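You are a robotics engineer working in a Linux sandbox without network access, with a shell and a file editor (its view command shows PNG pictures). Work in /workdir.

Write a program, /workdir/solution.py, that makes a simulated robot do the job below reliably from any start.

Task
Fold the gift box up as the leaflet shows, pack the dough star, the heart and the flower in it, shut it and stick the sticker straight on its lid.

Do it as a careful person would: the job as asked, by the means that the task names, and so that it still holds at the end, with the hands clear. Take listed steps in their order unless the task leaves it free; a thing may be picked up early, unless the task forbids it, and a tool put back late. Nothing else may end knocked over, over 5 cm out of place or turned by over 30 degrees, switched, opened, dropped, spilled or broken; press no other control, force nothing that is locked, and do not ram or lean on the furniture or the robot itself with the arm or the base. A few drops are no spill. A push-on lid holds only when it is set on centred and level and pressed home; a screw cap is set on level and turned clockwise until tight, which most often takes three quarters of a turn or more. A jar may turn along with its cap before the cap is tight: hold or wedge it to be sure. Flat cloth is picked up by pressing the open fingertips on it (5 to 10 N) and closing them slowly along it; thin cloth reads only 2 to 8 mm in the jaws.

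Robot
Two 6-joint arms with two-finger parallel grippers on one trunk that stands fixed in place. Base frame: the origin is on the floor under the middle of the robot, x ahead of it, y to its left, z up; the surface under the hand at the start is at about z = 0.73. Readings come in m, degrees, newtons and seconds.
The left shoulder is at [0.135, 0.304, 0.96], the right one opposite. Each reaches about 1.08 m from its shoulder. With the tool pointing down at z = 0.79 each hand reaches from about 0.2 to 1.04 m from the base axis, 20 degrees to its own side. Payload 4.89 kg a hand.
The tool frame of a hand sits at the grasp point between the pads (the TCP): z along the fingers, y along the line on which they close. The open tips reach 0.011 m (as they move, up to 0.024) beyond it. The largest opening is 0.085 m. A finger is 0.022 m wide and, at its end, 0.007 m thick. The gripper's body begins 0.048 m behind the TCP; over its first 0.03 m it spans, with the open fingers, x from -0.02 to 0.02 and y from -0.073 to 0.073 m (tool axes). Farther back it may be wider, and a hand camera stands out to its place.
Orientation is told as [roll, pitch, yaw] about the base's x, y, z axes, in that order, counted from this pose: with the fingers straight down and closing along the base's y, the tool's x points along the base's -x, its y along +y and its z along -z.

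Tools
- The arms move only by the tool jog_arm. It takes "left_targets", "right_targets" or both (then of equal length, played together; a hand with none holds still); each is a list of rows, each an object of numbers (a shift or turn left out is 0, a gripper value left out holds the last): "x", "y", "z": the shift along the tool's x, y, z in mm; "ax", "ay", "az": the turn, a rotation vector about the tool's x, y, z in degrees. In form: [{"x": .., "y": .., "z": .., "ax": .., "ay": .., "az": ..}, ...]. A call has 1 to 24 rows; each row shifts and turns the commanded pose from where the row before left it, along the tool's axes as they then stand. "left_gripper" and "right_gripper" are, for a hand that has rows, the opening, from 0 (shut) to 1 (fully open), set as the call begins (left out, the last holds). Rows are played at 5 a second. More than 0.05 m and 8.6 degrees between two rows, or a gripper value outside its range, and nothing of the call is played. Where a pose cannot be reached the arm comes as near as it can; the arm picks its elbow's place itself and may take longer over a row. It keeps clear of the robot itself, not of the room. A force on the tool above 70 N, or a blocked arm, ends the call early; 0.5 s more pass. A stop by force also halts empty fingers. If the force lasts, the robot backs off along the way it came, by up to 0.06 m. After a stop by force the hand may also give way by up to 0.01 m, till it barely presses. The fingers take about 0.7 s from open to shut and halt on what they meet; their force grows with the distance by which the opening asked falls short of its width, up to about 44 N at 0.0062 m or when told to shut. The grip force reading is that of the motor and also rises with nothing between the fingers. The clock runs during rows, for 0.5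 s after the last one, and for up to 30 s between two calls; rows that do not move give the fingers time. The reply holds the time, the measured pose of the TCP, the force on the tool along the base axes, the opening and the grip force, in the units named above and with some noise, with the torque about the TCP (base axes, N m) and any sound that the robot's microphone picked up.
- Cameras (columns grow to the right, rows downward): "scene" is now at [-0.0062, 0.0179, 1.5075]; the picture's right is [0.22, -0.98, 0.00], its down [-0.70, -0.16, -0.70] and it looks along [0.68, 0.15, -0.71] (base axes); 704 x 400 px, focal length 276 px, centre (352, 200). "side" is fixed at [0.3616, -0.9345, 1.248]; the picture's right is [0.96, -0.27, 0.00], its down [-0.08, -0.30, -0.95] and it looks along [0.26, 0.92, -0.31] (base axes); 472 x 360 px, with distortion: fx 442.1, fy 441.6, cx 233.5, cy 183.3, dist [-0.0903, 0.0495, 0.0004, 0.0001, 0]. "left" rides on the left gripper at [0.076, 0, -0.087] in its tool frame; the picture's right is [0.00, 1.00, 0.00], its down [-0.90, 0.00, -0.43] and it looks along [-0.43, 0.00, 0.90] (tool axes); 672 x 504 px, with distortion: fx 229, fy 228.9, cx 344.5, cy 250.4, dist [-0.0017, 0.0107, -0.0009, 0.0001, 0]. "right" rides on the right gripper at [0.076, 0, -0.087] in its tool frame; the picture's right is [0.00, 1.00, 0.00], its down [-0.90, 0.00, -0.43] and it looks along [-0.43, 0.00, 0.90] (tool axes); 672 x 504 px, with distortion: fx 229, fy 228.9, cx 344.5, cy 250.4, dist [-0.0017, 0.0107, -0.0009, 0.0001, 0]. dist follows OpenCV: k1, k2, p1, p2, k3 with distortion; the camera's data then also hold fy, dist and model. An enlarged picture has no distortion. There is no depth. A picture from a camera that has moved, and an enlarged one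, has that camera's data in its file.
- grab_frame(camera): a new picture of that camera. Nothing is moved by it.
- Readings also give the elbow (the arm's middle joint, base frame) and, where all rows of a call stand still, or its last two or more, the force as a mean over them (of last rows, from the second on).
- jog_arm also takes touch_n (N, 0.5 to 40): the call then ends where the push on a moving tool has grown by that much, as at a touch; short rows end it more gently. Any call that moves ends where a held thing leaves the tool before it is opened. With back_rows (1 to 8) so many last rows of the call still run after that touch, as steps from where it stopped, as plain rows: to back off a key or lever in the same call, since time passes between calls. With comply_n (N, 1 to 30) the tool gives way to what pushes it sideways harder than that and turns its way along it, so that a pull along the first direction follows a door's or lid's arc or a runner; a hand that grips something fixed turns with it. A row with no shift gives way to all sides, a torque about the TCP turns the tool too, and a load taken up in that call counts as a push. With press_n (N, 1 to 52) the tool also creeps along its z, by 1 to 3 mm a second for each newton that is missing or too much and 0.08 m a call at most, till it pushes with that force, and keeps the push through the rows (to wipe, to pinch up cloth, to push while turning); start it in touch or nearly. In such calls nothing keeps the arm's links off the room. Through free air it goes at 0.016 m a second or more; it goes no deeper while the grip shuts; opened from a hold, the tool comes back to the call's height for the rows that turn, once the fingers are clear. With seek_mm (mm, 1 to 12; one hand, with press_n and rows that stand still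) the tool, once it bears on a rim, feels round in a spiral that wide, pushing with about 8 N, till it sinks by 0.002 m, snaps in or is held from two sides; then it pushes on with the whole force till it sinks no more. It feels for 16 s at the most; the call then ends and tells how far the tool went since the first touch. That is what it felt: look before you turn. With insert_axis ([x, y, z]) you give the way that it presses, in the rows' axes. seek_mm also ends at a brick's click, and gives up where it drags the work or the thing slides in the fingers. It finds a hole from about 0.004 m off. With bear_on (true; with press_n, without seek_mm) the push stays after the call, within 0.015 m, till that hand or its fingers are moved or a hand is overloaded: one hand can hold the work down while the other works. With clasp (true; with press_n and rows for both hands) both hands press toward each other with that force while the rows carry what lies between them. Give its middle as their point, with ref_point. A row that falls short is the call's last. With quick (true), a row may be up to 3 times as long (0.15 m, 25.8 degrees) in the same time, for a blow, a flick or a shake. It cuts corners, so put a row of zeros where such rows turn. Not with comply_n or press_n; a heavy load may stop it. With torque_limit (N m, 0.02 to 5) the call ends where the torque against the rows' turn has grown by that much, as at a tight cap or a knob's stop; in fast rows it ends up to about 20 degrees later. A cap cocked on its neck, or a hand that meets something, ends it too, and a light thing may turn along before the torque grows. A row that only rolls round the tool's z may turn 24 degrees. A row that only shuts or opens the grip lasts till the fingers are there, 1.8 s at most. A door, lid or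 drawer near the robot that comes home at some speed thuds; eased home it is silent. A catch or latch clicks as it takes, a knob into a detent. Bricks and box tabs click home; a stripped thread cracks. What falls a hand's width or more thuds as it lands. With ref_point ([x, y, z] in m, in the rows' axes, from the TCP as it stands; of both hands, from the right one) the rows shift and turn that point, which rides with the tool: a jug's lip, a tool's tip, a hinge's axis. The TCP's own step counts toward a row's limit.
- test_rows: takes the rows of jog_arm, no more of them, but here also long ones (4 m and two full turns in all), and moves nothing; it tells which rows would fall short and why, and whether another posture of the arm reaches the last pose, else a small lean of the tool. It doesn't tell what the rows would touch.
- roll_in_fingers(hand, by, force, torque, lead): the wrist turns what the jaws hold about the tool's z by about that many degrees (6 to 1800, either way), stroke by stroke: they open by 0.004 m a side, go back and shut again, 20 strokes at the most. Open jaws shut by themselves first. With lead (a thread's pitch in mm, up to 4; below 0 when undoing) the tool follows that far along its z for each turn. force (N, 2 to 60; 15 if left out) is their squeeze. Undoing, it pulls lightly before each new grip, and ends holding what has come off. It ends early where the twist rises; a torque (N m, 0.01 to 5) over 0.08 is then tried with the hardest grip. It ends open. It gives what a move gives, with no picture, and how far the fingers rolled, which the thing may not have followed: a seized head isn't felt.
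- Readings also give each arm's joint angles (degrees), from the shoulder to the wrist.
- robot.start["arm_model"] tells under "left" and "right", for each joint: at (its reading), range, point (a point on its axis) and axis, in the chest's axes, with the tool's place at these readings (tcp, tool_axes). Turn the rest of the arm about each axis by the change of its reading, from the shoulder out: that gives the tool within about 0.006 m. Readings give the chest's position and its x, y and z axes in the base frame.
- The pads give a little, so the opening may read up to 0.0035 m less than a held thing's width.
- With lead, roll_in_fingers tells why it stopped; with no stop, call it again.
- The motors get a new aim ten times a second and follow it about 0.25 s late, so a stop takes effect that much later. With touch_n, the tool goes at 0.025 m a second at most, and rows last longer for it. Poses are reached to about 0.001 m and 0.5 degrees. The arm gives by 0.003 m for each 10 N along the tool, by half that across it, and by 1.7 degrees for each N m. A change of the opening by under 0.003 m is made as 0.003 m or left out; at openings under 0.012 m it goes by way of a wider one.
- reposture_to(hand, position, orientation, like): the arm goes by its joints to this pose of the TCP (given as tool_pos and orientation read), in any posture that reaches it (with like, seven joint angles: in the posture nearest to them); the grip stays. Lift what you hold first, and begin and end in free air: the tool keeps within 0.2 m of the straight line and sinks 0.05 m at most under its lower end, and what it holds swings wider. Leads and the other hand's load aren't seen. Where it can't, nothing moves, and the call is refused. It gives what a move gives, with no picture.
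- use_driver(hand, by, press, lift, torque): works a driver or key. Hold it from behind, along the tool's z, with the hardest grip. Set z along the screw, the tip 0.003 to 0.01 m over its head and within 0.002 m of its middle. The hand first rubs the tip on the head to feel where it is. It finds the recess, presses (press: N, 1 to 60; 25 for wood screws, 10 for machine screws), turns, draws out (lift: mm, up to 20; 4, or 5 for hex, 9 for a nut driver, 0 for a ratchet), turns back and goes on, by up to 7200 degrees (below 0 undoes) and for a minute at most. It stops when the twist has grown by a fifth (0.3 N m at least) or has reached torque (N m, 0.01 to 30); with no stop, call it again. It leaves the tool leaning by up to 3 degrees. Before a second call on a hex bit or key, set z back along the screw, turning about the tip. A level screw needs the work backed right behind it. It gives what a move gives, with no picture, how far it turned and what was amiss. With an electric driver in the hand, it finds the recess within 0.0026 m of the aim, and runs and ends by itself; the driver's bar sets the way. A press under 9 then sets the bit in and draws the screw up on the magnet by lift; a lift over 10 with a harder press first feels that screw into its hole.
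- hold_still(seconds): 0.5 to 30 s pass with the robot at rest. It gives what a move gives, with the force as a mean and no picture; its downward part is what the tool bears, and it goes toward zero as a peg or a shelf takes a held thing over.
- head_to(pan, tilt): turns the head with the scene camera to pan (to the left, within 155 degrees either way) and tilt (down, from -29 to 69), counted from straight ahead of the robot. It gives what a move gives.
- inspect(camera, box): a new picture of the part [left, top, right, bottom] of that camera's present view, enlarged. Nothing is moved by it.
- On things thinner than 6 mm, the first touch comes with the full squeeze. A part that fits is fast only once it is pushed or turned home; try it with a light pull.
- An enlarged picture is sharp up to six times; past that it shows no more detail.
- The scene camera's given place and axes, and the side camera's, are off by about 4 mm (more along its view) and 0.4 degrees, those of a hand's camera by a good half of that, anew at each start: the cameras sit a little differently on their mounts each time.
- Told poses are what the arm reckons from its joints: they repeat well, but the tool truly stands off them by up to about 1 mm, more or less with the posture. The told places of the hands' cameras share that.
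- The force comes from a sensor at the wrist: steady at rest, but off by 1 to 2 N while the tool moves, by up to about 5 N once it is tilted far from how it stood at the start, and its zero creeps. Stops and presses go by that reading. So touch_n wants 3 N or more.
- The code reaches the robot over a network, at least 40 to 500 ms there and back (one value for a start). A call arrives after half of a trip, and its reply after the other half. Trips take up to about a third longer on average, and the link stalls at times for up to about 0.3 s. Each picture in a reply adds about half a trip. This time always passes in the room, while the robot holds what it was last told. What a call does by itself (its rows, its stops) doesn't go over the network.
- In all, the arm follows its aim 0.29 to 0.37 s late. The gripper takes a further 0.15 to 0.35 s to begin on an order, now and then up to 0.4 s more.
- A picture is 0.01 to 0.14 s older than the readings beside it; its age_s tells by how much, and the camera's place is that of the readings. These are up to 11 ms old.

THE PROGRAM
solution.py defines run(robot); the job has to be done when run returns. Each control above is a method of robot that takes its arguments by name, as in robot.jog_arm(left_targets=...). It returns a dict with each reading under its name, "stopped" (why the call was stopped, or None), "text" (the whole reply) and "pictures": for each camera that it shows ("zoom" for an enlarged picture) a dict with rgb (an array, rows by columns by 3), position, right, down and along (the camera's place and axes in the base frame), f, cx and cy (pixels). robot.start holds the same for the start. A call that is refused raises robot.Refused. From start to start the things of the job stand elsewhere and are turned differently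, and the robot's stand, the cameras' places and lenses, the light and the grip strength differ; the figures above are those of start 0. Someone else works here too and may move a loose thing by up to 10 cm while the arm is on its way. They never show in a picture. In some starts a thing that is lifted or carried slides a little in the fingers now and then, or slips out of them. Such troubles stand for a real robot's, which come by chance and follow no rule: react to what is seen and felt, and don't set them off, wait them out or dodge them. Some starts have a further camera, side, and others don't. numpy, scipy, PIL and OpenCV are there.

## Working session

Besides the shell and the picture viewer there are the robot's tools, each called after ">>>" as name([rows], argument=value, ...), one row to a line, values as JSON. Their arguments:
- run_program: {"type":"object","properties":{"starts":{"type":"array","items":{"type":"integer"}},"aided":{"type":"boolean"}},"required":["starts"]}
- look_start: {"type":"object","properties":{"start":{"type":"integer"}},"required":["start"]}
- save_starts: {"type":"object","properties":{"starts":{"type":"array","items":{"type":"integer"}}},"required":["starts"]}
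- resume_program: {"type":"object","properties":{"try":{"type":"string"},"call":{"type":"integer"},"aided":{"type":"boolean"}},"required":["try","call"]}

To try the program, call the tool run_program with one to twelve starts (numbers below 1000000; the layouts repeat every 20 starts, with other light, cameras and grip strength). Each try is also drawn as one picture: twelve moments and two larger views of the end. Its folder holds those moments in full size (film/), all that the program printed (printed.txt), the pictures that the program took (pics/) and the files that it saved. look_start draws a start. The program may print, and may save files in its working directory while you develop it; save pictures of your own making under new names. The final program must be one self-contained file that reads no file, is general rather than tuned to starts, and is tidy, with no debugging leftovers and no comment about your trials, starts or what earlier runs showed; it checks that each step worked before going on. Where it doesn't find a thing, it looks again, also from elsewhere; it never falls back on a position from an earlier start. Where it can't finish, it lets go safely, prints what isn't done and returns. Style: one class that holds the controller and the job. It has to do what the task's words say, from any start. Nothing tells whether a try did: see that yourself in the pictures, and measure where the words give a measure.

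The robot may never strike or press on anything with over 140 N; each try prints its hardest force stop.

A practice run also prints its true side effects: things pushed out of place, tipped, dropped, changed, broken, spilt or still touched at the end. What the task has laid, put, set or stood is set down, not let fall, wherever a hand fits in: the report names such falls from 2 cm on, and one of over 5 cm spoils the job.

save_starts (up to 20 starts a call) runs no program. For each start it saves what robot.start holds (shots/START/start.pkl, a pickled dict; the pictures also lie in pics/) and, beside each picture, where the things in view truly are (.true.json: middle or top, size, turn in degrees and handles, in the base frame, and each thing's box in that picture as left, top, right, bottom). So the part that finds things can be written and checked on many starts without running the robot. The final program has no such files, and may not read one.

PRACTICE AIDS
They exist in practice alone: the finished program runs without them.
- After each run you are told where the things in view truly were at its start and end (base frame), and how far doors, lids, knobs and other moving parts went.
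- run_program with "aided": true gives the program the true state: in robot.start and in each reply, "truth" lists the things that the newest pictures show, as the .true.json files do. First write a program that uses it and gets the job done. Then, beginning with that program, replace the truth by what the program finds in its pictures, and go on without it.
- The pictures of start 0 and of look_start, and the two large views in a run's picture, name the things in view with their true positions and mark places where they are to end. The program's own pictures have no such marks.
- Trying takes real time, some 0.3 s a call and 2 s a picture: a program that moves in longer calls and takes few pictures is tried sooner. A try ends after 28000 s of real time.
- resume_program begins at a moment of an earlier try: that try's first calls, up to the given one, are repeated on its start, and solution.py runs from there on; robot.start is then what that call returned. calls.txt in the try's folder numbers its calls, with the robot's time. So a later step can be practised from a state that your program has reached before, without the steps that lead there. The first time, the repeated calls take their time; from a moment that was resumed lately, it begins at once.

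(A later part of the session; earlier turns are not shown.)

```bash
cd /workdir; cat my/p6.py my/p7.py my/p8.py
```

```text
    # ------------------------------------------------------------------ packing

    def likeness(self, view, name):
        """How much each pixel has the colour of a dough shape (0 to 1)."""
        def shares(red, blue):
            channels = np.exp(np.stack([red, 0 * red, blue], axis=-1))
            return channels / channels.sum(axis=-1, keepdims=True)

        own = shares(*vector(*SHAPES[name].tint))
        unlike = np.linalg.norm(shares(*self.tints(view)[:2]) - own, axis=-1) / np.linalg.norm(own - 1 / 3)
        return np.clip((0.7 - unlike) / 0.3, 0, 1).astype('f4')

    def match_shape(self, view, name, near, reach):
        likeness, faces = self.likeness(view, name), layers(SHAPES[name].outline, DOUGH_HEIGHT)
        half = SHAPES[name].period // 2
        _, rough = self.match(view, likeness, near, faces, range(-half, half, 12), reach, 2)
        return self.match(view, likeness, rough, faces, range(-10, 11, 2), 4, 0.7)

    def find_shape(self, name):
        shape = SHAPES[name]
        return self.search(name, lambda view: self.likeness(view, name), layers(shape.outline, DOUGH_HEIGHT), range(0, shape.period, 12),
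                           lambda view, near: self.match_shape(view, name, near, 12), 0.82)

    def look_inside(self):
        """Note which shapes lie on the floor of the box, and where."""
        self.arrive('left', self.at(-30, -50, 200, tool()), self.at(0, -25, 215, tool(0, 15)), opening=FULL_OPENING)
        view = self.grab('left')
        self.packed = {}
        for name in SHAPES:
            quality, pose = self.match_shape(view, name, raised(self.frame, CARD), 60)
            if quality > 0.6 and (np.abs(into(self.frame, pose[0])[:2]) < (66, 43)).all():
                self.packed[name] = relative(self.frame, pose)

    def free_spot(self, name, turn):
        """The spot for a shape's grip, near its usual one, that keeps it and the fingers clear of the walls and the others."""
        shape = SHAPES[name]
        free = np.zeros((201, 201), 'u1')
        free[100 - 47:100 + 52, 100 - 72:100 + 73] = 1
        for other, pose in self.packed.items():
            cv2.fillPoly(free, [np.int32(outof(pose, flat(SHAPES[other].outline))[:, :2] + 100.5)], 0)
        room = cv2.distanceTransform(free, cv2.DIST_L2, 5) - cv2.distanceTransform(1 - free, cv2.DIST_L2, 5)
        outline = (flat(shape.outline) @ turned('z', turn))[:, :2] - (0, shape.grip_y)
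        fingers = [(side * (shape.opening / 2 + x), y) for side in (-1, 1) for x in (0, 11.5) for y in (-14, 0, 11)]
        points = np.vstack([outline, (outline + np.roll(outline, 1, axis=0)) / 2, fingers])
        spots = np.mgrid[-20:21, -26:23].reshape(2, -1).T
        columns, rows = np.int32(spots[:, None] + points + 100.5).T
        clearances = room[rows, columns].min(axis=0)
        best = (np.minimum(clearances, 5) - np.linalg.norm(spots - shape.spot, axis=1) / 20).argmax()
        return spots[best], clearances[best]

    @staticmethod
    def grasp(place, lean):
        """The pose in which the fingers, leaning toward -y of a place, close round its middle just above its plane."""
        return compose(place, (vector(0, 0, 4 + 11 * cos_sin(lean)[1]), tool(0, -lean)))

    @staticmethod
    def grip_place(name, pose, turn):
        return compose(compose(pose, (np.zeros(3), turned('z', turn))), (vector(0, SHAPES[name].grip_y, 0), np.eye(3)))

    def carry_path(self, hand, grasp, lean):
        """Low over the table, from a grasp to a place beside the box."""
        x, y, _ = into(self.frame, grasp[0])
        lifted = raised(grasp, CARRY_HEIGHT)
        outside = lifted[0] + self.frame[1][:, 0] * SIDE[hand] * max(0, 230 - abs(x)) * (y > 30), lifted[1]
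        return [lifted, outside, self.grasp(self.at(SIDE[hand] * 230, 0, CARRY_HEIGHT, np.eye(3)), lean)]

    def choose_grip(self, hand, name, pose):
        """The turn of the hand about a shape, and its lean, that keep it clear of the box and of other things."""
        view = self.frames['scene']
        other = (~self.card_and_table(view)[1] & (cv2.dilate(self.likeness(view, name), square(3)) < 0.3)).astype('f4')
        fingers = np.array([[(side * x, y, 8) for side in (-1, 1) for x in (35, 41, 47) for y in (-12, 0, 12)]])
        options = []
        for turn in range(0, 360, min(SHAPES[name].period, 180)):
            spot, clearance = self.free_spot(name, turn)
            lean = np.interp(spot[1], (-20, 20), (10, 24))
            place = self.grip_place(name, pose, turn)
            path = self.carry_path(hand, self.grasp(place, lean), lean)
            hull = into(self.frame, [outof(between(*leg, share), HAND_HULL) for leg in zip(path, path[1:]) for share in (0, 0.3, 0.6)])
            room = np.linalg.norm(np.maximum(np.abs(hull - (0, 0, 100)) - (90, 60, 100), 0), axis=-1).min()
            cost = (abs(heading(self.frame[1].T @ place[1])) / 180 + max(0, 40 - room) / 10 - min(clearance, 3) / 3
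                    + 6 * self.sample(view, other, outof(place, fingers)).mean())
            options.append((cost, turn, lean, spot, path))
        for _, turn, lean, spot, path in sorted(options, key=lambda option: option[0]):
            if self.reachable(hand, raised(path[0], 70), raised(path[0], -CARRY_HEIGHT), *path):
                return turn, lean, spot
        raise RuntimeError(f'the {name} is out of reach')

    def squeeze(self, hand):
        return self.reading[hand + '_gripper_force']

    def pick_up(self, hand, name, pose, turn, lean):
        """Come down round a shape, watching it on the way, and take it gently. Returns the grasp."""
        shape = SHAPES[name]
        for height in (110, 40):
            self.arrive(hand, raised(self.grasp(self.grip_place(name, pose, turn), lean), height), opening=shape.opening + 21)
            quality, seen = self.match_shape(self.grab(hand), name, pose, 16)
            if quality < 0.65 or abs(heading(pose[1].T @ seen[1])) > 25:
                raise RuntimeError(f'the {name} is no longer where it was')
            pose = seen
        grasp = self.grasp(self.grip_place(name, pose, turn), lean)
        self.go(hand, raised(grasp, 28), grasp, step=15, wait=1)
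        for tighter in (0, 1.5, 3):
            self.grip(hand, shape.opening - tighter)
            self.call('hold_still', seconds=1)
            if self.squeeze(hand) > 0.9:
                return grasp
            self.grip(hand, shape.opening + 12)
        raise RuntimeError(f'the fingers do not feel the {name}')

    def set_down(self, hand, name, spot, lean):
        """Carry the held shape over the side wall and set it on the floor of the box."""
        def over(x, y, height):
            return self.grasp(self.at(x, y, CARD + height, np.eye(3)), lean)

        x, y = spot
        self.go(hand, over(SIDE[hand] * 165, -20, 66), over(x, -24, 66), over(x, -22, 50), over(x, y - 3, 23), over(x, y, 20))
        self.go(hand, over(x, y, 0), step=8, wait=1)
        self.grip(hand, SHAPES[name].opening + 10)
        self.go(hand, over(x, y, 20), backed(over(x, y, 20), 100), step=25)
        self.go(hand, self.beside(hand))

    def make_room(self, name):
        """Slide the first shape toward the left wall, where the fingers could not have set it down."""
        def finger(x, z):
            return self.at(x, y, z, tool(0, -22))

        start, y, _ = np.minimum(self.packed[name][0], 23)
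        if -35 < start < 0 < y:
            self.go('left', self.at(0, -55, 150, tool(0, -10)), backed(finger(start + 40, 32), 90), finger(start + 40, 32),
                    finger(start + 40, 12), opening=0)
            self.go('left', finger(-15, 12), step=8, wait=1)
            self.go('left', finger(-5, 13), finger(-5, 30), backed(finger(-5, 30), 100))
            self.look_inside()

    def pack(self, name, attempt):
        pose = self.find_shape(name)
        self.look_at_box()
        x, y, _ = into(self.frame, pose[0])
        if abs(x) < 90 and abs(y) < 60:
            raise RuntimeError(f'the {name} does not lie flat in the box')
        hand = 'left' if x < 0 else 'right'
        turn, lean, spot = self.choose_grip(hand, name, pose)
        self.arrive(hand, *self.carry_path(hand, self.pick_up(hand, name, pose, turn, lean), lean))
        self.look_at_box()
        if self.squeeze(hand) < 0.5:
            raise RuntimeError(f'the {name} has slipped out of the fingers')
        self.set_down(hand, name, spot, lean)

    def is_packed(self, name):
        self.look_at_box()
        self.look_inside()
        if list(self.packed) == [name]:
            self.make_room(name)
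        self.go('left', self.at(-150, -50, 230, tool()), self.beside('left'))
        return name in self.packed

    # ------------------------------------------------------------------ shutting the lid

    def swing_lid(self):
        """Straddle the corner between lid and tuck, swing it down, and let the tuck go behind the front wall."""
        def astride(angle, y=0, z=0):
            lid_normal, tuck_normal, closing = (vector(*cos_sin(a)) for a in (angle, angle + 116, angle / 2))
            corner = LID_HINGE + LID_LENGTH * vector(-lid_normal[1], lid_normal[0])
            middle = corner + np.linalg.solve([lid_normal, tuck_normal], (CARD / 2 - gap / 2 * lid_normal @ closing,
                                                                          CARD / 2 + gap / 2 * tuck_normal @ closing))
            return self.at(30, *middle + (y, z), turned('x', angle / 2) @ crosswise('right', 10))

        gap, presser = 28, tool(-25, -15)
        self.move({'left': [self.at(-150, -60, 170, presser), self.at(-45, -60, 110, presser), self.at(-45, -60, 66, presser)],
                   'right': [self.at(200, 0, 270, crosswise('right', 10))]}, {'left': 0, 'right': gap}, wait=1)
        self.bear_down('left', 22)
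        self.arrive('right', astride(0, 4, 110), astride(0, 4, 65))
        self.go('right', astride(0, 4, 25), *map(astride, (0, 10, 20, 30, 40, 55, 62, 68, 72)), step=10, wait=1)
        self.lift_off('left')
        self.go('left', self.at(-200, -80, 170, presser))
        self.go('right', astride(72, -18), astride(72, -18, -10), step=6, wait=1)
        for z in (-20, -27):
            if self.lifting_force('right') < 8:
                self.go('right', astride(72, -18, z), step=6, wait=2)
        self.go('right', astride(72, -21), step=6)
        self.go('right', astride(72, -30, 60), self.at(200, -70, 200, crosswise('right', 20)), self.beside('right'))

    def shut(self, attempt):
        """Swing the lid down unless its tuck is in already; then press it home and hold it there while its crease settles."""
        self.look_at_box()
        if self.box['lid'] < 70:
            self.swing_lid()
        self.arrive('left', self.at(-60, -30, 150, tool(-10)), self.at(0, -30, 90, tool(-10)), opening=0)
        self.go('left', self.at(0, -30, 51, tool(-10)), step=5, wait=2)
        self.call('hold_still', seconds=10 + 10 * attempt)
        self.go('left', self.at(0, -30, 75, tool(-10)), self.at(-120, -30, 150, tool(-15)), self.beside('left'))
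        self.box.update(lid=90.0, tuck=90.0)

    def is_shut(self):
        """Only a view from the side shows whether the lid is level; it is so only with the tuck and the wings inside."""
        self.look_at_box()
        over = self.at(-170, 0, 120, crosswise('left', 35))
        self.arrive('left', over, self.at(-150, 0, 58, crosswise('left', 50)), opening=FULL_OPENING)
        profile, _ = self.fit_box(self.grab('left'), self.box, {'y': 3, 'z': 3, 'pitch': 0.3, 'lid': 10}, {'lid': (0, 90)})
        self.go('left', over, self.beside('left'))
        self.box['lid'] = profile['lid']
        return self.box['lid'] > 87

    # ------------------------------------------------------------------ the sticker

    def match_sticker(self, view, near, reach, turn):
        """Look for the white sticker against something darker, in the plane of a pose and within a reach and a turn of it."""
        red, _, light = self.tints(view)
        brush = square(int(3 * view['f'] / np.linalg.norm(near[0] - view['pose'][0])) * 2 + 1)
        white = cv2.morphologyEx(np.minimum(np.exp(light + np.maximum(red - 0.45, 0)), 1), cv2.MORPH_CLOSE, brush)
        _, rough = self.match(view, white, near, [flat(STICKER)], range(-turn, turn + 1, 5), reach, 2)
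        return self.match(view, white, rough, [flat(STICKER)], np.arange(-5, 5.1, 0.5), 4, 0.8)

    def find_sticker(self):
        def on_feeder(view, feeder):
            return self.match_sticker(view, (feeder[0] + (-55, 0, FEEDER_HEIGHT), self.frame[1]), 50, 60)

        return self.search('sticker', self.darkness, layers(FEEDER, FEEDER_HEIGHT), range(0, 90, 15), on_feeder, 0.66)

    def peel_sticker(self):
        """Pinch the edge that overhangs the feeder and lift the sticker off. Returns the hand's pose in the sticker's frame."""
        def near_edge(y, z):
            return compose(sticker, (vector(0, y, z), turned('x', lean) @ rotation))

        sticker = self.find_sticker()
        for sense, (lean, outward) in product((-1, 1), ((50, 0), (50, 15), (45, 15), (40, 15), (40, 30))):
            rotation = tool(outward, 0, (0, sense, 0))
            if self.reachable('right', near_edge(-70, 100), near_edge(-55, 0), near_edge(-9, 0), near_edge(-20, 90)):
                break
        else:
            raise RuntimeError('the sticker is out of reach')
        self.arrive('right', compose(sticker, (vector(0, -10, 90), tool(0, -12))), opening=60)
        quality, sticker = self.match_sticker(self.grab('right'), sticker, 20, 10)
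        if quality < 0.65:
            raise RuntimeError('the sticker is no longer where it was')
        self.arrive('right', near_edge(-70, 100), near_edge(-50, 0), opening=36)
        self.go('right', near_edge(-9, 0), step=15, wait=1)
        self.go('right', near_edge(-9, 0), opening=0, wait=6)
        self.go('right', near_edge(-9, 8), near_edge(-12, 20), near_edge(-15, 35), near_edge(-20, 60), step=5)
        self.go('right', near_edge(-20, 90))
        return vector(0, -11, 0), turned('x', 90) @ rotation

    def lay_sticker(self, hold):
        """Measure how the sticker sits in the fingers, lay its far edge on the lid, pin it there and let go of the near edge."""
        def sticker(y, z):
            slope = turned('x', -40)
            return self.at(*(vector(0, y, z) + STICKER_SPOT + 11 * slope[:, 1]), slope)

        def holding(y, z):
            return compose(sticker(y, z), hold)

        def pin(x, z):
            return self.touching(vector(x, 12, z) + STICKER_SPOT, (0, 0, 1), tool(-25, 10), 0)

        self.look_at_box()
        self.move({'left': [self.at(-75, 25, 200, crosswise('left', 0))], 'right': [holding(-3, 110), holding(-3, 40)]},
                  {'left': FULL_OPENING}, wait=2)
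        self.aim = {hand: self.pose(hand) for hand in HANDS}
        quality, seen = self.match_sticker(self.grab('left'), sticker(-3, 40), 15, 20)
        if quality < 0.5:
            raise RuntimeError('the sticker is not in the fingers')
        hold = relative(seen, self.pose('right'))
        self.arrive('left', pin(-80, 60), opening=0)
        self.go('right', holding(-3, 30), holding(-3, 22), holding(-6, 16), holding(-8.5, 10), holding(-9.5, 7), step=3, wait=1)
        self.go('left', pin(0, 30), pin(0, 6))
        self.go('left', pin(0, -3), step=3, wait=2)
        self.go('right', holding(-9.5, 10), opening=8.5, wait=4)
        self.go('right', holding(-40, 10), step=3)
        self.go('right', holding(-60, 50), self.at(200, -70, 200, crosswise('right', 15)), self.beside('right'))
        self.go('left', pin(0, 25))

    def press_sticker(self):
        """Dab the whole sticker down with the flat ends of the left fingers."""
        def finger(x, y, z):
            return self.at(*vector(x, y, z) + STICKER_SPOT, crosswise('left', 0))

        self.arrive('left', finger(0, 0, 30))
        for x, y in ((-10, 12), (10, 12), (10, -13), (-10, -13), (-31, -13), (-31, 12), (31, 12), (31, -13)):
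            self.go('left', finger(x, y, 14), finger(x, y, 3), *[finger(x, y, -3.5)] * 4, finger(x, y, 14), step=12)
        self.go('left', finger(-60, -20, 90), self.beside('left'))

    def stick(self, attempt):
        self.lay_sticker(self.peel_sticker())
        self.press_sticker()

    def is_stuck(self):
        """Whether the sticker lies on the lid; if it does but is askew, nothing can be done about it."""
        view = self.look_at_box()
        quality, pose = self.match_sticker(view, self.at(*STICKER_SPOT, np.eye(3)), 25, 30)
        if quality > 0.6 and abs(heading(relative(self.frame, pose)[1])) > 4:
            print('Not done: the sticker is on the lid, but not straight.')
        return quality > 0.6

    # ------------------------------------------------------------------ the job

    def until(self, done, action, attempts=4):
        """Carry out an action and check its result, again if need be."""
        for attempt in range(attempts):
            try:
                action(attempt)
            except (RuntimeError, self.robot.Refused) as trouble:
                print(f'Letting go to look again: {trouble}.')
                self.let_go()
            if done():
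                return
        raise RuntimeError(f'{attempts} attempts did not do it')

    def steps(self):
        """What there is to do, in the leaflet's order."""
        def fold(action, creases, *hand):
            return partial(self.until, partial(self.folded, creases), partial(action, *hand))

        steps = [("bring the blank to the table's edge", self.place_blank),
                 ('calibrate the head camera', self.calibrate),
                 ('start the back crease', fold(self.start_back_crease, {'back': 12})),
                 ('fold the front wall', fold(self.fold_front, {'front': 66})),
                 ('raise the back wall', fold(self.raise_back, {'back': 45})),
                 ('fold the back wall', fold(self.fold_back, {'back': 85, 'left back ear': -40, 'right back ear': -40}))]
        for hand in HANDS[::-1]:
            ears = {f'{hand} {end} ear': LEAST_EAR for end in ('front', 'back')}
            steps.append((f'fold the {hand} ears', fold(self.fold_ears, ears, hand)))
        for hand in HANDS:
            steps.append((f'start the {hand} crease', fold(self.start_side_crease, {f'{hand} wall': 12}, hand)))
            if hand == 'left':
                steps.append(('set the back wall upright', fold(self.right_back_wall, {'back': 83})))
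            steps.append((f'fold the {hand} side', fold(self.fold_side, {f'{hand} wall': 84}, hand)))
        steps.append(('fold the tuck', fold(self.fold_tuck, {'tuck': 50})))
        for hand in HANDS[::-1]:
            steps.append((f'fold the {hand} wing', fold(self.fold_wing, {f'{hand} wing': 75}, hand)))
        for name in SHAPES:
            steps.append((f'pack the {name}', partial(self.until, partial(self.is_packed, name), partial(self.pack, name), 6)))
        return steps + [('shut the box', partial(self.until, self.is_shut, self.shut)),
                        ('stick the sticker on', partial(self.until, self.is_stuck, self.stick))]

    def run(self):
        steps = self.steps()
        try:
            while steps:
                steps[0][1]()
                steps.pop(0)
            self.stand_aside()
            print('The box is folded, packed, shut and labelled.')
        except (RuntimeError, self.robot.Refused) as trouble:
            print(f"Stopped: {trouble}. Not done: {', '.join(what for what, _ in steps) or 'nothing'}.")
            with suppress(RuntimeError, self.robot.Refused):
                self.let_go()


def run(robot):
    GiftBoxJob(robot).run()
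```

>>> run_program(starts=[12,2,15,16,17,18,19], aided=true)

```text
start 12: the program ran to its end; ended at 265 s after 121 calls; force stops 1, the hardest at 94 N; side effects: none; picture: runs/058_start12/film.png
truly, at the start (base frame, m): gift box middle [0.632, -0.092, 0.731], turned 54.0 degrees; dough star middle [0.821, 0.26, 0.739], turned 106.0 degrees; gift box inside top [0.628, -0.09, 0.733], turned 54.0 degrees; heart middle [0.667, 0.266, 0.739], turned -159.0 degrees; flower middle [0.598, 0.192, 0.739], turned 103.0 degrees; sticker middle [0.622, -0.387, 0.805], turned -59.0 degrees; sticker feeder middle [0.673, -0.356, 0.767], turned -59.0 degrees; gift box left inner wall middle [0.526, -0.235, 0.731], turned to 0.0 degrees (shut 90.0, open 0.0); gift box left wall top middle [0.544, -0.21, 0.731], turned to 0.0 degrees (shut 90.0, open 0.0); gift box left front ear middle [0.633, -0.229, 0.731], turned to -0.0 degrees (shut 90.0, open 0.0); gift box left outer wall middle [0.563, -0.185, 0.731], turned to -0.0 degrees (shut 90.0, open 0.0); gift box left back ear middle [0.5, -0.131, 0.731], turned to 0.0 degrees (shut 90.0, open 0.0); dough bead middle [0.66, 0.435, 0.748], turned 90.0 degrees; black round brick middle [0.567, -0.487, 0.742], turned -92.0 degrees; gift box front wall middle [0.699, -0.142, 0.731], turned to 0.0 degrees (shut 90.0, open 0.0); leg piece middle [0.579, 0.449, 0.735], turned 25.0 degrees
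truly, at the end (base frame, m): gift box middle [0.523, -0.046, 0.731], turned -93.0 degrees; dough star middle [0.821, 0.26, 0.739], turned 106.0 degrees; gift box inside top [0.527, -0.046, 0.733], turned -93.0 degrees; heart middle [0.667, 0.266, 0.739], turned -159.0 degrees; flower middle [0.598, 0.192, 0.739], turned 103.0 degrees; sticker middle [0.622, -0.387, 0.805], turned -59.0 degrees; dough bead middle [0.58, 0.55, 0.748], turned 90.0 degrees; dough bead middle [0.57, 0.64, 0.748], turned 90.0 degrees; black round brick middle [0.568, -0.539, 0.742], turned 90.0 degrees; yellow two-by-three brick middle [0.579, -0.597, 0.742], turned 90.0 degrees; black round brick middle [0.567, -0.487, 0.742], turned -92.0 degrees; white two-by-two brick middle [0.643, -0.591, 0.742], turned 90.0 degrees; yellow two-by-four brick middle [0.643, -0.515, 0.742], turned -92.0 degrees; leg piece middle [0.579, 0.449, 0.735], turned 25.0 degrees; leg piece middle [0.579, 0.742, 0.735], turned -20.0 degrees; dough bead middle [0.66, 0.435, 0.748], turned 90.0 degrees
truly, parts that move: gift box left inner wall turns from 90 (shut) to 0 (open) degrees: 0 at the start, 0 to 0.1 on the way, 0 at the end; gift box left wall top turns from 90 (shut) to 0 (open) degrees: 0 at the start, -0.1 to 0 on the way, -0.1 at the end; gift box left front ear turns from 90 (shut) to 0 (open) degrees: -0 at the start, -9.3 to 0.3 on the way, -0.7 at the end; gift box left outer wall turns from 90 (shut) to 0 (open) degrees: -0 at the start, -0 to 3.2 on the way, 0.1 at the end; gift box left back ear turns from 90 (shut) to 0 (open) degrees: 0 at the start, 0 to 0.4 on the way, 0.3 at the end; gift box front wall turns from 90 (shut) to 0 (open) degrees: 0 at the start, 0 to 139.2 on the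 way, 81.3 at the end; gift box lid turns from 90 (shut) to 0 (open) degrees: -0 at the start, -0.1 to 83.4 on the way, 38.3 at the end; gift box right lid wing turns from 90 (shut) to 0 (open) degrees: 0 at the start, 0 to 12 on the way, 12 at the end

start 2: the program ran to its end; ended at 725 s after 314 calls; force stops 0; side effects: none; picture: runs/058_start2/film.png
truly, at the start (base frame, m): gift box middle [0.819, 0.128, 0.731], turned 118.0 degrees; dough star middle [0.622, 0.478, 0.739], turned -169.0 degrees; gift box inside top [0.816, 0.126, 0.733], turned 118.0 degrees; heart middle [0.855, 0.464, 0.739], turned 146.0 degrees; flower middle [0.675, 0.385, 0.739], turned -168.0 degrees; sticker middle [0.822, -0.215, 0.805], turned -61.0 degrees; gift box tuck flap middle [0.603, 0.012, 0.731], turned to -0.0 degrees (shut 90.0, open 0.0); gift box left lid wing middle [0.718, -0.037, 0.731], turned to 0.0 degrees (shut 90.0, open 0.0); gift box lid middle [0.673, 0.049, 0.731], turned to -0.0 degrees (shut 90.0, open 0.0); leg piece middle [0.679, 0.599, 0.735], turned 25.0 degrees; gift box right lid wing middle [0.626, 0.134, 0.731], turned to 0.0 degrees (shut 90.0, open 0.0); gift box back wall middle [0.745, 0.088, 0.731], turned to -0.0 degrees (shut 90.0, open 0.0); dough bead middle [0.76, 0.585, 0.748], turned 90.0 degrees; gift box left back ear middle [0.798, -0.007, 0.731], turned to 0.0 degrees (shut 90.0, open 0.0); dough bead middle [0.68, 0.7, 0.748], turned 90.0 degrees; black round brick middle [0.667, -0.337, 0.742], turned -92.0 degrees
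truly, at the end (base frame, m): gift box middle [0.639, 0.104, 0.731], turned -90.0 degrees; dough star middle [0.666, 0.15, 0.742], turned 149.0 degrees; gift box inside top [0.643, 0.104, 0.733], turned -90.0 degrees; heart middle [0.621, 0.111, 0.742], turned 94.0 degrees; flower middle [0.666, 0.084, 0.742], turned -178.0 degrees; sticker middle [0.644, 0.084, 0.786], turned -89.0 degrees; gift box right wall top middle [0.64, 0.019, 0.787], turned to 80.6 degrees (shut 90.0, open 0.0); gift box left wall top middle [0.639, 0.189, 0.787], turned to 82.7 degrees (shut 90.0, open 0.0); gift box right outer wall middle [0.64, 0.015, 0.759], turned to 89.6 degrees (shut 90.0, open 0.0); gift box right front ear middle [0.608, 0.018, 0.758], turned to 89.5 degrees (shut 90.0, open 0.0); gift box left outer wall middle [0.639, 0.192, 0.759], turned to 89.5 degrees (shut 90.0, open 0.0); gift box left front ear middle [0.607, 0.189, 0.758], turned to 89.5 degrees (shut 90.0, open 0.0); gift box right inner wall middle [0.64, 0.022, 0.761], turned to 98.6 degrees (shut 90.0, open 0.0); gift box right lid wing middle [0.64, 0.026, 0.764], turned to 88.9 degrees (shut 90.0, open 0.0); gift box left inner wall middle [0.639, 0.185, 0.76], turned to 96.5 degrees (shut 90.0, open 0.0); gift box left lid wing middle [0.639, 0.181, 0.764], turned to 88.9 degrees (shut 90.0, open 0.0)
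truly, parts that move: gift box tuck flap turns from 90 (shut) to 0 (open) degrees: -0 at the start, -0 to 118.4 on the way, 88 at the end; gift box left lid wing turns from 90 (shut) to 0 (open) degrees: 0 at the start, 0 to 158 on the way, 88.9 at the end; gift box lid turns from 90 (shut) to 0 (open) degrees: -0 at the start, -3.4 to 91.5 on the way, 91.5 at the end; gift box right lid wing turns from 90 (shut) to 0 (open) degrees: 0 at the start, 0 to 157.9 on the way, 88.9 at the end; gift box back wall turns from 90 (shut) to 0 (open) degrees: -0 at the start, -0.1 to 147.4 on the way, 90.9 at the end; gift box left back ear turns from 90 (shut) to 0 (open) degrees: 0 at the start, -27.4 to 162.5 on the way, 89.5 at the end; gift box front wall turns from 90 (shut) to 0 (open) degrees: 0 at the start, 0 to 137.3 on the way, 89.3 at the end; gift box right front ear turns from 90 (shut) to 0 (open) degrees: -0 at the start, -5.4 to 164.7 on the way, 89.5 at the end

start 15: the program ran to its end; ended at 740 s after 360 calls; force stops 0; side effects: none; picture: runs/058_start15/film.png
truly, at the start (base frame, m): gift box middle [0.546, -0.073, 0.731], turned -102.0 degrees; dough star middle [0.506, 0.218, 0.739], turned 126.0 degrees; gift box inside top [0.55, -0.074, 0.733], turned -102.0 degrees; heart middle [0.676, 0.302, 0.739], turned -121.0 degrees; flower middle [0.743, 0.191, 0.739], turned 114.0 degrees; sticker middle [0.715, -0.419, 0.805], turned -56.0 degrees; gift box left inner wall middle [0.582, 0.1, 0.731], turned to 0.0 degrees (shut 90.0, open 0.0); gift box left wall top middle [0.576, 0.071, 0.731], turned to 0.0 degrees (shut 90.0, open 0.0); gift box left front ear middle [0.488, 0.051, 0.731], turned to -0.0 degrees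 (shut 90.0, open 0.0); gift box left outer wall middle [0.57, 0.04, 0.731], turned to -0.0 degrees (shut 90.0, open 0.0); gift box right back ear middle [0.605, -0.197, 0.731], turned to 0.0 degrees (shut 90.0, open 0.0); gift box right lid wing middle [0.69, -0.203, 0.731], turned to 0.0 degrees (shut 90.0, open 0.0); gift box left back ear middle [0.65, 0.017, 0.731], turned to 0.0 degrees (shut 90.0, open 0.0); dough bead middle [0.61, 0.385, 0.748], turned 90.0 degrees; gift box right wall top middle [0.516, -0.217, 0.731], turned to 0.0 degrees (shut 90.0, open 0.0); gift box right outer wall middle [0.522, -0.187, 0.731], turned to -0.0 degrees (shut 90.0, open 0.0)
truly, at the end (base frame, m): gift box middle [0.5, -0.087, 0.731], turned -90.0 degrees; dough star middle [0.525, -0.038, 0.742], turned 63.0 degrees; gift box inside top [0.504, -0.087, 0.733], turned -90.0 degrees; heart middle [0.48, -0.081, 0.742], turned -89.0 degrees; flower middle [0.527, -0.108, 0.742], turned 123.0 degrees; sticker middle [0.715, -0.419, 0.805], turned -56.0 degrees; dough bead middle [0.52, 0.59, 0.748], turned 90.0 degrees; black round brick middle [0.518, -0.589, 0.742], turned 90.0 degrees; black round brick middle [0.517, -0.537, 0.742], turned -92.0 degrees; dough bead middle [0.53, 0.5, 0.748], turned 90.0 degrees; yellow two-by-three brick middle [0.529, -0.647, 0.742], turned 90.0 degrees; yellow two-by-four brick middle [0.593, -0.565, 0.742], turned -92.0 degrees; white two-by-two brick middle [0.593, -0.641, 0.742], turned 90.0 degrees; leg piece middle [0.529, 0.692, 0.735], turned -20.0 degrees; red two-by-three brick middle [0.654, -0.616, 0.742], turned 90.0 degrees; yellow two-by-two brick middle [0.655, -0.546, 0.742], turned 94.0 degrees
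truly, parts that move: gift box left inner wall turns from 90 (shut) to 0 (open) degrees: 0 at the start, 0 to 110.4 on the way, 95.1 at the end; gift box left wall top turns from 90 (shut) to 0 (open) degrees: 0 at the start, -0.2 to 97.9 on the way, 84.1 at the end; gift box left front ear turns from 90 (shut) to 0 (open) degrees: -0 at the start, -12.4 to 164.7 on the way, 89.5 at the end; gift box left outer wall turns from 90 (shut) to 0 (open) degrees: -0 at the start, -0 to 90.5 on the way, 89.5 at the end; gift box right back ear turns from 90 (shut) to 0 (open) degrees: 0 at the start, -27.7 to 159.3 on the way, 89.5 at the end; gift box right lid wing turns from 90 (shut) to 0 (open) degrees: 0 at the start, -0.2 to 157.3 on the way, 88.9 at the end; gift box left back ear turns from 90 (shut) to 0 (open) degrees: 0 at the start, -27.7 to 161.5 on the way, 89.5 at the end; gift box right wall top turns from 90 (shut) to 0 (open) degrees: 0 at the start, -0.1 to 99.1 on the way, 84 at the end

start 16: the program ran to its end; ended at 640 s after 294 calls; force stops 0; side effects: none; picture: runs/058_start16/film.png
truly, at the start (base frame, m): gift box middle [0.548, 0.106, 0.731], turned -82.0 degrees; dough star middle [0.717, 0.358, 0.739], turned -128.0 degrees; gift box inside top [0.552, 0.107, 0.733], turned -82.0 degrees; heart middle [0.627, 0.384, 0.739], turned -128.0 degrees; flower middle [0.82, 0.382, 0.739], turned 48.0 degrees; sticker middle [0.706, -0.134, 0.805], turned -77.0 degrees; gift box right outer wall middle [0.565, -0.008, 0.731], turned to -0.0 degrees (shut 90.0, open 0.0); gift box right wall top middle [0.569, -0.039, 0.731], turned to 0.0 degrees (shut 90.0, open 0.0); gift box right inner wall middle [0.574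, -0.069, 0.731], turned to 0.0 degrees (shut 90.0, open 0.0); gift box right front ear middle [0.482, -0.014, 0.731], turned to -0.0 degrees (shut 90.0, open 0.0); gift box left inner wall middle [0.523, 0.282, 0.731], turned to 0.0 degrees (shut 90.0, open 0.0); gift box right back ear middle [0.646, 0.01, 0.731], turned to 0.0 degrees (shut 90.0, open 0.0); leg piece middle [0.579, 0.549, 0.735], turned 25.0 degrees; gift box left wall top middle [0.528, 0.252, 0.731], turned to 0.0 degrees (shut 90.0, open 0.0); gift box front wall middle [0.466, 0.095, 0.731], turned to -0.0 degrees (shut 90.0, open 0.0); gift box back wall middle [0.632, 0.118, 0.731], turned to -0.0 degrees (shut 90.0, open 0.0)
truly, at the end (base frame, m): gift box middle [0.542, 0.096, 0.731], turned -91.0 degrees; dough star middle [0.57, 0.139, 0.742], turned -160.0 degrees; gift box inside top [0.546, 0.096, 0.733], turned -91.0 degrees; heart middle [0.522, 0.102, 0.742], turned -90.0 degrees; flower middle [0.567, 0.075, 0.742], turned 59.0 degrees; sticker middle [0.542, 0.077, 0.786], turned -92.0 degrees; gift box left wall top middle [0.544, 0.181, 0.787], turned to 84.0 degrees (shut 90.0, open 0.0); gift box right wall top middle [0.54, 0.01, 0.787], turned to 83.5 degrees (shut 90.0, open 0.0); gift box left outer wall middle [0.544, 0.184, 0.759], turned to 89.5 degrees (shut 90.0, open 0.0); gift box right outer wall middle [0.54, 0.007, 0.759], turned to 89.5 degrees (shut 90.0, open 0.0); gift box left front ear middle [0.512, 0.181, 0.758], turned to 89.5 degrees (shut 90.0, open 0.0); gift box right front ear middle [0.508, 0.011, 0.758], turned to 89.5 degrees (shut 90.0, open 0.0); gift box left inner wall middle [0.544, 0.177, 0.76], turned to 95.2 degrees (shut 90.0,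 open 0.0); gift box right inner wall middle [0.54, 0.014, 0.76], turned to 95.7 degrees (shut 90.0, open 0.0); gift box left lid wing middle [0.544, 0.173, 0.764], turned to 88.9 degrees (shut 90.0, open 0.0); gift box right lid wing middle [0.541, 0.018, 0.764], turned to 88.9 degrees (shut 90.0, open 0.0)
truly, parts that move: gift box right outer wall turns from 90 (shut) to 0 (open) degrees: -0 at the start, -0.2 to 90.5 on the way, 89.5 at the end; gift box right wall top turns from 90 (shut) to 0 (open) degrees: 0 at the start, -0.2 to 99.3 on the way, 83.5 at the end; gift box right inner wall turns from 90 (shut) to 0 (open) degrees: 0 at the start, 0 to 110.2 on the way, 95.7 at the end; gift box right front ear turns from 90 (shut) to 0 (open) degrees: -0 at the start, -4.3 to 163 on the way, 89.5 at the end; gift box left inner wall turns from 90 (shut) to 0 (open) degrees: 0 at the start, 0 to 110.1 on the way, 95.2 at the end; gift box right back ear turns from 90 (shut) to 0 (open) degrees: 0 at the start, -27.8 to 160.3 on the way, 89.5 at the end; gift box left wall top turns from 90 (shut) to 0 (open) degrees: 0 at the start, -0.1 to 98.8 on the way, 84 at the end; gift box front wall turns from 90 (shut) to 0 (open) degrees: -0 at the start, -0 to 136.8 on the way, 89.6 at the end

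start 17: the program ran to its end; ended at 733 s after 364 calls; force stops 0; side effects: home sticker is still touched; picture: runs/058_start17/film.png
truly, at the start (base frame, m): gift box middle [0.585, 0.07, 0.731], turned -99.0 degrees; dough star middle [0.654, 0.348, 0.739], turned 0.0 degrees; gift box inside top [0.589, 0.07, 0.733], turned -99.0 degrees; heart middle [0.786, 0.366, 0.739], turned -122.0 degrees; flower middle [0.787, 0.215, 0.739], turned -129.0 degrees; sticker middle [0.6, -0.253, 0.805], turned -117.0 degrees; sticker feeder middle [0.653, -0.28, 0.767], turned -117.0 degrees; dough bead middle [0.66, 0.485, 0.748], turned 90.0 degrees; gift box right inner wall middle [0.556, -0.105, 0.731], turned to 0.0 degrees (shut 90.0, open 0.0); gift box right back ear middle [0.648, -0.052, 0.731], turned to 0.0 degrees (shut 90.0, open 0.0); gift box right wall top middle [0.561, -0.075, 0.731], turned to 0.0 degrees (shut 90.0, open 0.0); leg piece middle [0.579, 0.499, 0.735], turned 25.0 degrees; gift box right lid wing middle [0.734, -0.053, 0.731], turned to 0.0 degrees (shut 90.0, open 0.0); gift box right outer wall middle [0.566, -0.044, 0.731], turned to -0.0 degrees (shut 90.0, open 0.0); tail knob middle [0.76, 0.485, 0.747], turned -90.0 degrees; dough bead middle [0.58, 0.6, 0.748], turned 90.0 degrees
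truly, at the end (base frame, m): gift box middle [0.544, 0.063, 0.731], turned -94.0 degrees; dough star middle [0.576, 0.112, 0.742], turned -6.0 degrees; gift box inside top [0.548, 0.063, 0.733], turned -94.0 degrees; heart middle [0.523, 0.071, 0.742], turned -92.0 degrees; flower middle [0.564, 0.042, 0.742], turned 175.0 degrees; sticker middle [0.486, -0.581, 1.019], turned -180.0 degrees; dough bead middle [0.58, 0.6, 0.748], turned 90.0 degrees; yellow two-by-three brick middle [0.579, -0.547, 0.742], turned 90.0 degrees; dough bead middle [0.57, 0.69, 0.748], turned 90.0 degrees; black round brick middle [0.568, -0.489, 0.742], turned 90.0 degrees; leg piece middle [0.579, 0.499, 0.735], turned 25.0 degrees; white two-by-two brick middle [0.643, -0.541, 0.742], turned 90.0 degrees; black round brick middle [0.567, -0.437, 0.742], turned -92.0 degrees; dough bead middle [0.66, 0.485, 0.748], turned 90.0 degrees; yellow two-by-four brick middle [0.643, -0.465, 0.742], turned -92.0 degrees; red two-by-three brick middle [0.704, -0.516, 0.742], turned 90.0 degrees
truly, parts that move: gift box right inner wall turns from 90 (shut) to 0 (open) degrees: 0 at the start, 0 to 110.8 on the way, 97.7 at the end; gift box right back ear turns from 90 (shut) to 0 (open) degrees: 0 at the start, -27.8 to 162.7 on the way, 89.5 at the end; gift box right wall top turns from 90 (shut) to 0 (open) degrees: 0 at the start, -0.1 to 99.1 on the way, 81.4 at the end; gift box right lid wing turns from 90 (shut) to 0 (open) degrees: 0 at the start, 0 to 159.8 on the way, 88.9 at the end; gift box right outer wall turns from 90 (shut) to 0 (open) degrees: -0 at the start, -0.2 to 90.5 on the way, 89.6 at the end; gift box left inner wall turns from 90 (shut) to 0 (open) degrees: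 0 at the start, 0 to 110.4 on the way, 94.5 at the end; gift box left wall top turns from 90 (shut) to 0 (open) degrees: 0 at the start, -0.2 to 99.1 on the way, 84.8 at the end; gift box left outer wall turns from 90 (shut) to 0 (open) degrees: -0 at the start, -0 to 90.5 on the way, 89.5 at the end

start 18: the program ran to its end; ended at 668 s after 301 calls; force stops 0; side effects: none; picture: runs/058_start18/film.png
truly, at the start (base frame, m): gift box middle [0.564, -0.02, 0.731], turned -100.0 degrees; dough star middle [0.755, 0.278, 0.739], turned -167.0 degrees; gift box inside top [0.568, -0.021, 0.733], turned -100.0 degrees; heart middle [0.556, 0.33, 0.739], turned -95.0 degrees; flower middle [0.606, 0.251, 0.739], turned 112.0 degrees; sticker middle [0.55, -0.313, 0.805], turned -83.0 degrees; gift box right outer wall middle [0.543, -0.134, 0.731], turned to -0.0 degrees (shut 90.0, open 0.0); gift box right wall top middle [0.538, -0.164, 0.731], turned to 0.0 degrees (shut 90.0, open 0.0); gift box right inner wall middle [0.532, -0.194, 0.731], turned to 0.0 degrees (shut 90.0, open 0.0); gift box right back ear middle [0.625, -0.143, 0.731], turned to 0.0 degrees (shut 90.0, open 0.0); gift box right front ear middle [0.463, -0.113, 0.731], turned to -0.0 degrees (shut 90.0, open 0.0); sticker feeder middle [0.61, -0.306, 0.767], turned -83.0 degrees; gift box back wall middle [0.647, -0.035, 0.731], turned to -0.0 degrees (shut 90.0, open 0.0); gift box front wall middle [0.481, -0.005, 0.731], turned to 0.0 degrees (shut 90.0, open 0.0); dough bead middle [0.61, 0.435, 0.748], turned 90.0 degrees; gift box left inner wall middle [0.595, 0.154, 0.731], turned to 0.0 degrees (shut 90.0, open 0.0)
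truly, at the end (base frame, m): gift box middle [0.496, 0.01, 0.731], turned -96.0 degrees; dough star middle [0.525, 0.055, 0.742], turned 123.0 degrees; gift box inside top [0.5, 0.01, 0.733], turned -96.0 degrees; heart middle [0.476, 0.018, 0.742], turned -94.0 degrees; flower middle [0.518, -0.011, 0.742], turned 114.0 degrees; sticker middle [0.496, -0.009, 0.786], turned -93.0 degrees; gift box right wall top middle [0.488, -0.074, 0.787], turned to 82.5 degrees (shut 90.0, open 0.0); gift box left wall top middle [0.505, 0.095, 0.787], turned to 82.0 degrees (shut 90.0, open 0.0); gift box right outer wall middle [0.487, -0.078, 0.759], turned to 89.5 degrees (shut 90.0, open 0.0); gift box right front ear middle [0.456, -0.071, 0.758], turned to 89.5 degrees (shut 90.0, open 0.0); gift box left outer wall middle [0.505, 0.098, 0.759], turned to 89.5 degrees (shut 90.0, open 0.0); gift box left front ear middle [0.473, 0.098, 0.758], turned to 89.5 degrees (shut 90.0, open 0.0); gift box right inner wall middle [0.488, -0.071, 0.76], turned to 96.7 degrees (shut 90.0, open 0.0); sticker feeder middle [0.61, -0.306, 0.767], turned -83.0 degrees; gift box right lid wing middle [0.489, -0.067, 0.764], turned to 88.9 degrees (shut 90.0, open 0.0); gift box left inner wall middle [0.505, 0.091, 0.76], turned to 97.2 degrees (shut 90.0, open 0.0)
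truly, parts that move: gift box right outer wall turns from 90 (shut) to 0 (open) degrees: -0 at the start, -0.2 to 90.5 on the way, 89.5 at the end; gift box right wall top turns from 90 (shut) to 0 (open) degrees: 0 at the start, -0.2 to 99.1 on the way, 82.5 at the end; gift box right inner wall turns from 90 (shut) to 0 (open) degrees: 0 at the start, 0 to 108 on the way, 96.7 at the end; gift box right back ear turns from 90 (shut) to 0 (open) degrees: 0 at the start, -27.8 to 162.2 on the way, 89.5 at the end; gift box right front ear turns from 90 (shut) to 0 (open) degrees: -0 at the start, -12.5 to 168.8 on the way, 89.5 at the end; gift box back wall turns from 90 (shut) to 0 (open) degrees: -0 at the start, -0 to 147.9 on the way, 90.9 at the end; gift box front wall turns from 90 (shut) to 0 (open) degrees: 0 at the start, 0 to 140.7 on the way, 89.4 at the end; gift box left inner wall turns from 90 (shut) to 0 (open) degrees: 0 at the start, 0 to 107.4 on the way, 97.2 at the end

start 19: the program ran to its end; ended at 677 s after 298 calls; force stops 0; side effects: none; picture: runs/058_start19/film.png
truly, at the start (base frame, m): gift box middle [0.538, 0.127, 0.731], turned -77.0 degrees; dough star middle [0.777, 0.362, 0.739], turned 173.0 degrees; gift box inside top [0.541, 0.128, 0.733], turned -77.0 degrees; heart middle [0.81, 0.448, 0.739], turned -100.0 degrees; flower middle [0.568, 0.417, 0.739], turned -94.0 degrees; sticker middle [0.629, -0.215, 0.805], turned -57.0 degrees; gift box right inner wall middle [0.577, -0.046, 0.731], turned to 0.0 degrees (shut 90.0, open 0.0); sticker feeder middle [0.68, -0.183, 0.767], turned -57.0 degrees; gift box right wall top middle [0.571, -0.016, 0.731], turned to 0.0 degrees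 (shut 90.0, open 0.0); gift box right outer wall middle [0.564, 0.014, 0.731], turned to -0.0 degrees (shut 90.0, open 0.0); gift box right front ear middle [0.482, 0.001, 0.731], turned to -0.0 degrees (shut 90.0, open 0.0); leg piece middle [0.529, 0.549, 0.735], turned 25.0 degrees; dough bead middle [0.61, 0.535, 0.748], turned 90.0 degrees; gift box right back ear middle [0.643, 0.038, 0.731], turned to 0.0 degrees (shut 90.0, open 0.0); dough bead middle [0.53, 0.65, 0.748], turned 90.0 degrees; gift box front wall middle [0.456, 0.108, 0.731], turned to 0.0 degrees (shut 90.0, open 0.0)
truly, at the end (base frame, m): gift box middle [0.481, 0.108, 0.731], turned -92.0 degrees; dough star middle [0.508, 0.155, 0.742], turned 135.0 degrees; gift box inside top [0.485, 0.108, 0.733], turned -92.0 degrees; heart middle [0.461, 0.114, 0.742], turned -92.0 degrees; flower middle [0.503, 0.086, 0.742], turned -122.0 degrees; sticker middle [0.482, 0.087, 0.786], turned -92.0 degrees; gift box left wall top middle [0.485, 0.193, 0.787], turned to 81.9 degrees (shut 90.0, open 0.0); gift box right wall top middle [0.478, 0.023, 0.787], turned to 81.3 degrees (shut 90.0, open 0.0); gift box right outer wall middle [0.478, 0.019, 0.759], turned to 89.6 degrees (shut 90.0, open 0.0); gift box left outer wall middle [0.485, 0.196, 0.759], turned to 89.5 degrees (shut 90.0, open 0.0); gift box right front ear middle [0.446, 0.024, 0.758], turned to 89.5 degrees (shut 90.0, open 0.0); gift box left front ear middle [0.453, 0.194, 0.758], turned to 89.5 degrees (shut 90.0, open 0.0); gift box right inner wall middle [0.478, 0.026, 0.761], turned to 97.9 degrees (shut 90.0, open 0.0); gift box left inner wall middle [0.484, 0.189, 0.76], turned to 97.2 degrees (shut 90.0, open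 0.0); gift box right lid wing middle [0.479, 0.031, 0.764], turned to 88.9 degrees (shut 90.0, open 0.0); gift box left lid wing middle [0.485, 0.185, 0.764], turned to 88.9 degrees (shut 90.0, open 0.0)
truly, parts that move: gift box right inner wall turns from 90 (shut) to 0 (open) degrees: 0 at the start, 0 to 109.1 on the way, 97.9 at the end; gift box right wall top turns from 90 (shut) to 0 (open) degrees: 0 at the start, -0.2 to 98.9 on the way, 81.3 at the end; gift box right outer wall turns from 90 (shut) to 0 (open) degrees: -0 at the start, -0.2 to 90.5 on the way, 89.6 at the end; gift box right front ear turns from 90 (shut) to 0 (open) degrees: -0 at the start, -7.8 to 161.4 on the way, 89.5 at the end; gift box right back ear turns from 90 (shut) to 0 (open) degrees: 0 at the start, -27.9 to 163.8 on the way, 89.5 at the end; gift box front wall turns from 90 (shut) to 0 (open) degrees: 0 at the start, 0 to 138.5 on the way, 89.5 at the end; gift box left inner wall turns from 90 (shut) to 0 (open) degrees: 0 at the start, 0 to 109.3 on the way, 97.2 at the end; gift box left wall top turns from 90 (shut) to 0 (open) degrees: 0 at the start, -0.2 to 99.3 on the way, 81.9 at the end
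```

```bash
cd /workdir; my/s 58 | cut -c1-200
```

```text
== 058_start2
[20] left sticker q0.53 (16.8,5.3,91.7)y0.0 rel(-1.2,-2.8) true sticker(20.3,7.1,91.0)y1t42 [0.805, 0.837]
[20] end #314 t=725 err(0.7,0.5,-0.4)
== 058_start12
[4] look q0.60 mv(5.9,16.9,-5.7) err(-0.3,0.0,0.0) back 71/43 | back=43 lid=31 Rrim=3 Rwin=12
[5] #91 fold_back:853 L(-10.8,41.9,56.8) F(-24.3,-5.9,60.2) o0.0
[5] #92 fold_back:855 L(-10.5,42.6,57.6) F(-0.3,-1.5,6.7) o0.0 stopped in row 2 (left hand): the force on the tool passed its limit at 94 N (the readings are from after the s
[5] Letting go to look again: a hand was stopped (stopped in row 2 (left hand): the force on the tool passed its limit at 94 N (the readings are from after the stop); the com
[5] look q0.62 mv(3.7,-36.8,3.1) err(0.2,0.1,-0.1) back 94/58 Lbe -8/0 Rbe -7/1 | front=92 back=58 lid=45
[6] FAILED the box is not to be seen
[6] end #121 t=265 err(-1.6,-1.9,-1.1)
== 058_start15
[20] scene sticker q0.63 (329.9,210.2,75.0)y0.0 rel(33.6,-22.8) true sticker(330.1,216.6,75.0)y34t0 [0.805, 0.806]
[20] test right hand would fall short: row 3 (row 3: joint 3 at its end (1 is at the shoulder); short by 0.008 m and 0.0 degrees; another posture of the arm reaches the last p
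[20] #282 peel_sticker:1236 R(-336.9,214.4,178.3) F(-1.0,0.8,1.4) o59.8 right hand out of reach, approached as far as the arm can: row 20 (row 20: joint 3 at its end (1 is at 
[20] Letting go to look again: the sticker is no longer where it was.
[20] #285 let_go:298 L(-667.8,-26.2,344.7) F(-0.8,0.8,-1.3) o15.0 R(-334.7,208.0,207.6) F(-0.8,1.0,0.9) o75.1 right hand out of reach, approached as far as the arm can: row 3 
[20] scene sticker q0.63 (330.0,210.2,75.0)y-0.0 rel(33.6,-22.8) true sticker(330.0,216.8,75.0)y34t0 [0.805, 0.806]
[20] left sticker q0.49 (-529.6,295.0,75.0)y-0.5 rel(-54.0,-54.0) true sticker(330.0,216.8,75.0)y34t0 [0.805, 0.806]
[20] Letting go to look again: the sticker is no longer where it was.
[20] scene sticker q0.63 (329.9,210.2,75.0)y0.0 rel(33.6,-22.8) true sticker(330.2,216.6,75.0)y34t0 [0.805, 0.806]
[20] left sticker q0.46 (185.4,160.2,75.0)y57.0 rel(-34.9,-52.8) true sticker(330.2,216.6,75.0)y34t0 [0.805, 0.806]
[20] Letting go to look again: the sticker is not to be seen.
[20] scene sticker q0.63 (330.0,210.2,75.0)y0.0 rel(33.6,-22.8) true sticker(330.1,216.9,75.0)y34t0 [0.805, 0.806]
[20] Letting go to look again: the sticker is not to be seen.
[20] FAILED 4 attempts did not do it
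[20] end #360 t=739 err(-0.6,-0.4,0.4)
== 058_start16
[20] end #294 t=640 err(-1.9,0.2,0.2)
== 058_start17
[20] Letting go to look again: the sticker is not to be seen.
[20] scene sticker q0.51 (414.2,89.2,75.0)y-0.0 rel(54.0,-0.0) true sticker(647.6,-10.2,287.0)y-86t90 [0.991, 1.043]
[20] left sticker q0.48 (-301.8,269.2,75.0)y-0.0 rel(-54.0,28.0) true sticker(646.6,-11.2,287.0)y-86t90 [0.992, 1.042]
[20] Letting go to look again: the sticker is not to be seen.
[20] scene sticker q0.58 (414.2,35.2,75.0)y-0.0 rel(54.0,-54.0) true sticker(646.3,-9.2,287.0)y-86t90 [0.991, 1.043]
[20] left sticker q0.48 (-321.8,283.2,75.0)y-0.5 rel(-54.0,-54.0) true sticker(646.5,-11.2,287.0)y-86t89 [0.991, 1.043]
[20] Letting go to look again: the sticker is not to be seen.
[20] FAILED 4 attempts did not do it
[20] end #364 t=733 err(0.7,0.2,0.4)
== 058_start18
[4] look q0.85 mv(5.1,14.5,-5.2) err(-0.9,0.3,-0.2) back 53/53 | back=53 Rwin=3
[20] test right hand would fall short: row 1, 2, 3 (row 1: the arm would meet the robot's body; short by 0.035 m and 13.0 degrees; another posture of the arm reaches the last 
[20] end #301 t=668 err(1.0,0.1,-0.5)
== 058_start19
[20] end #298 t=676 err(-0.7,0.3,0.2)
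```

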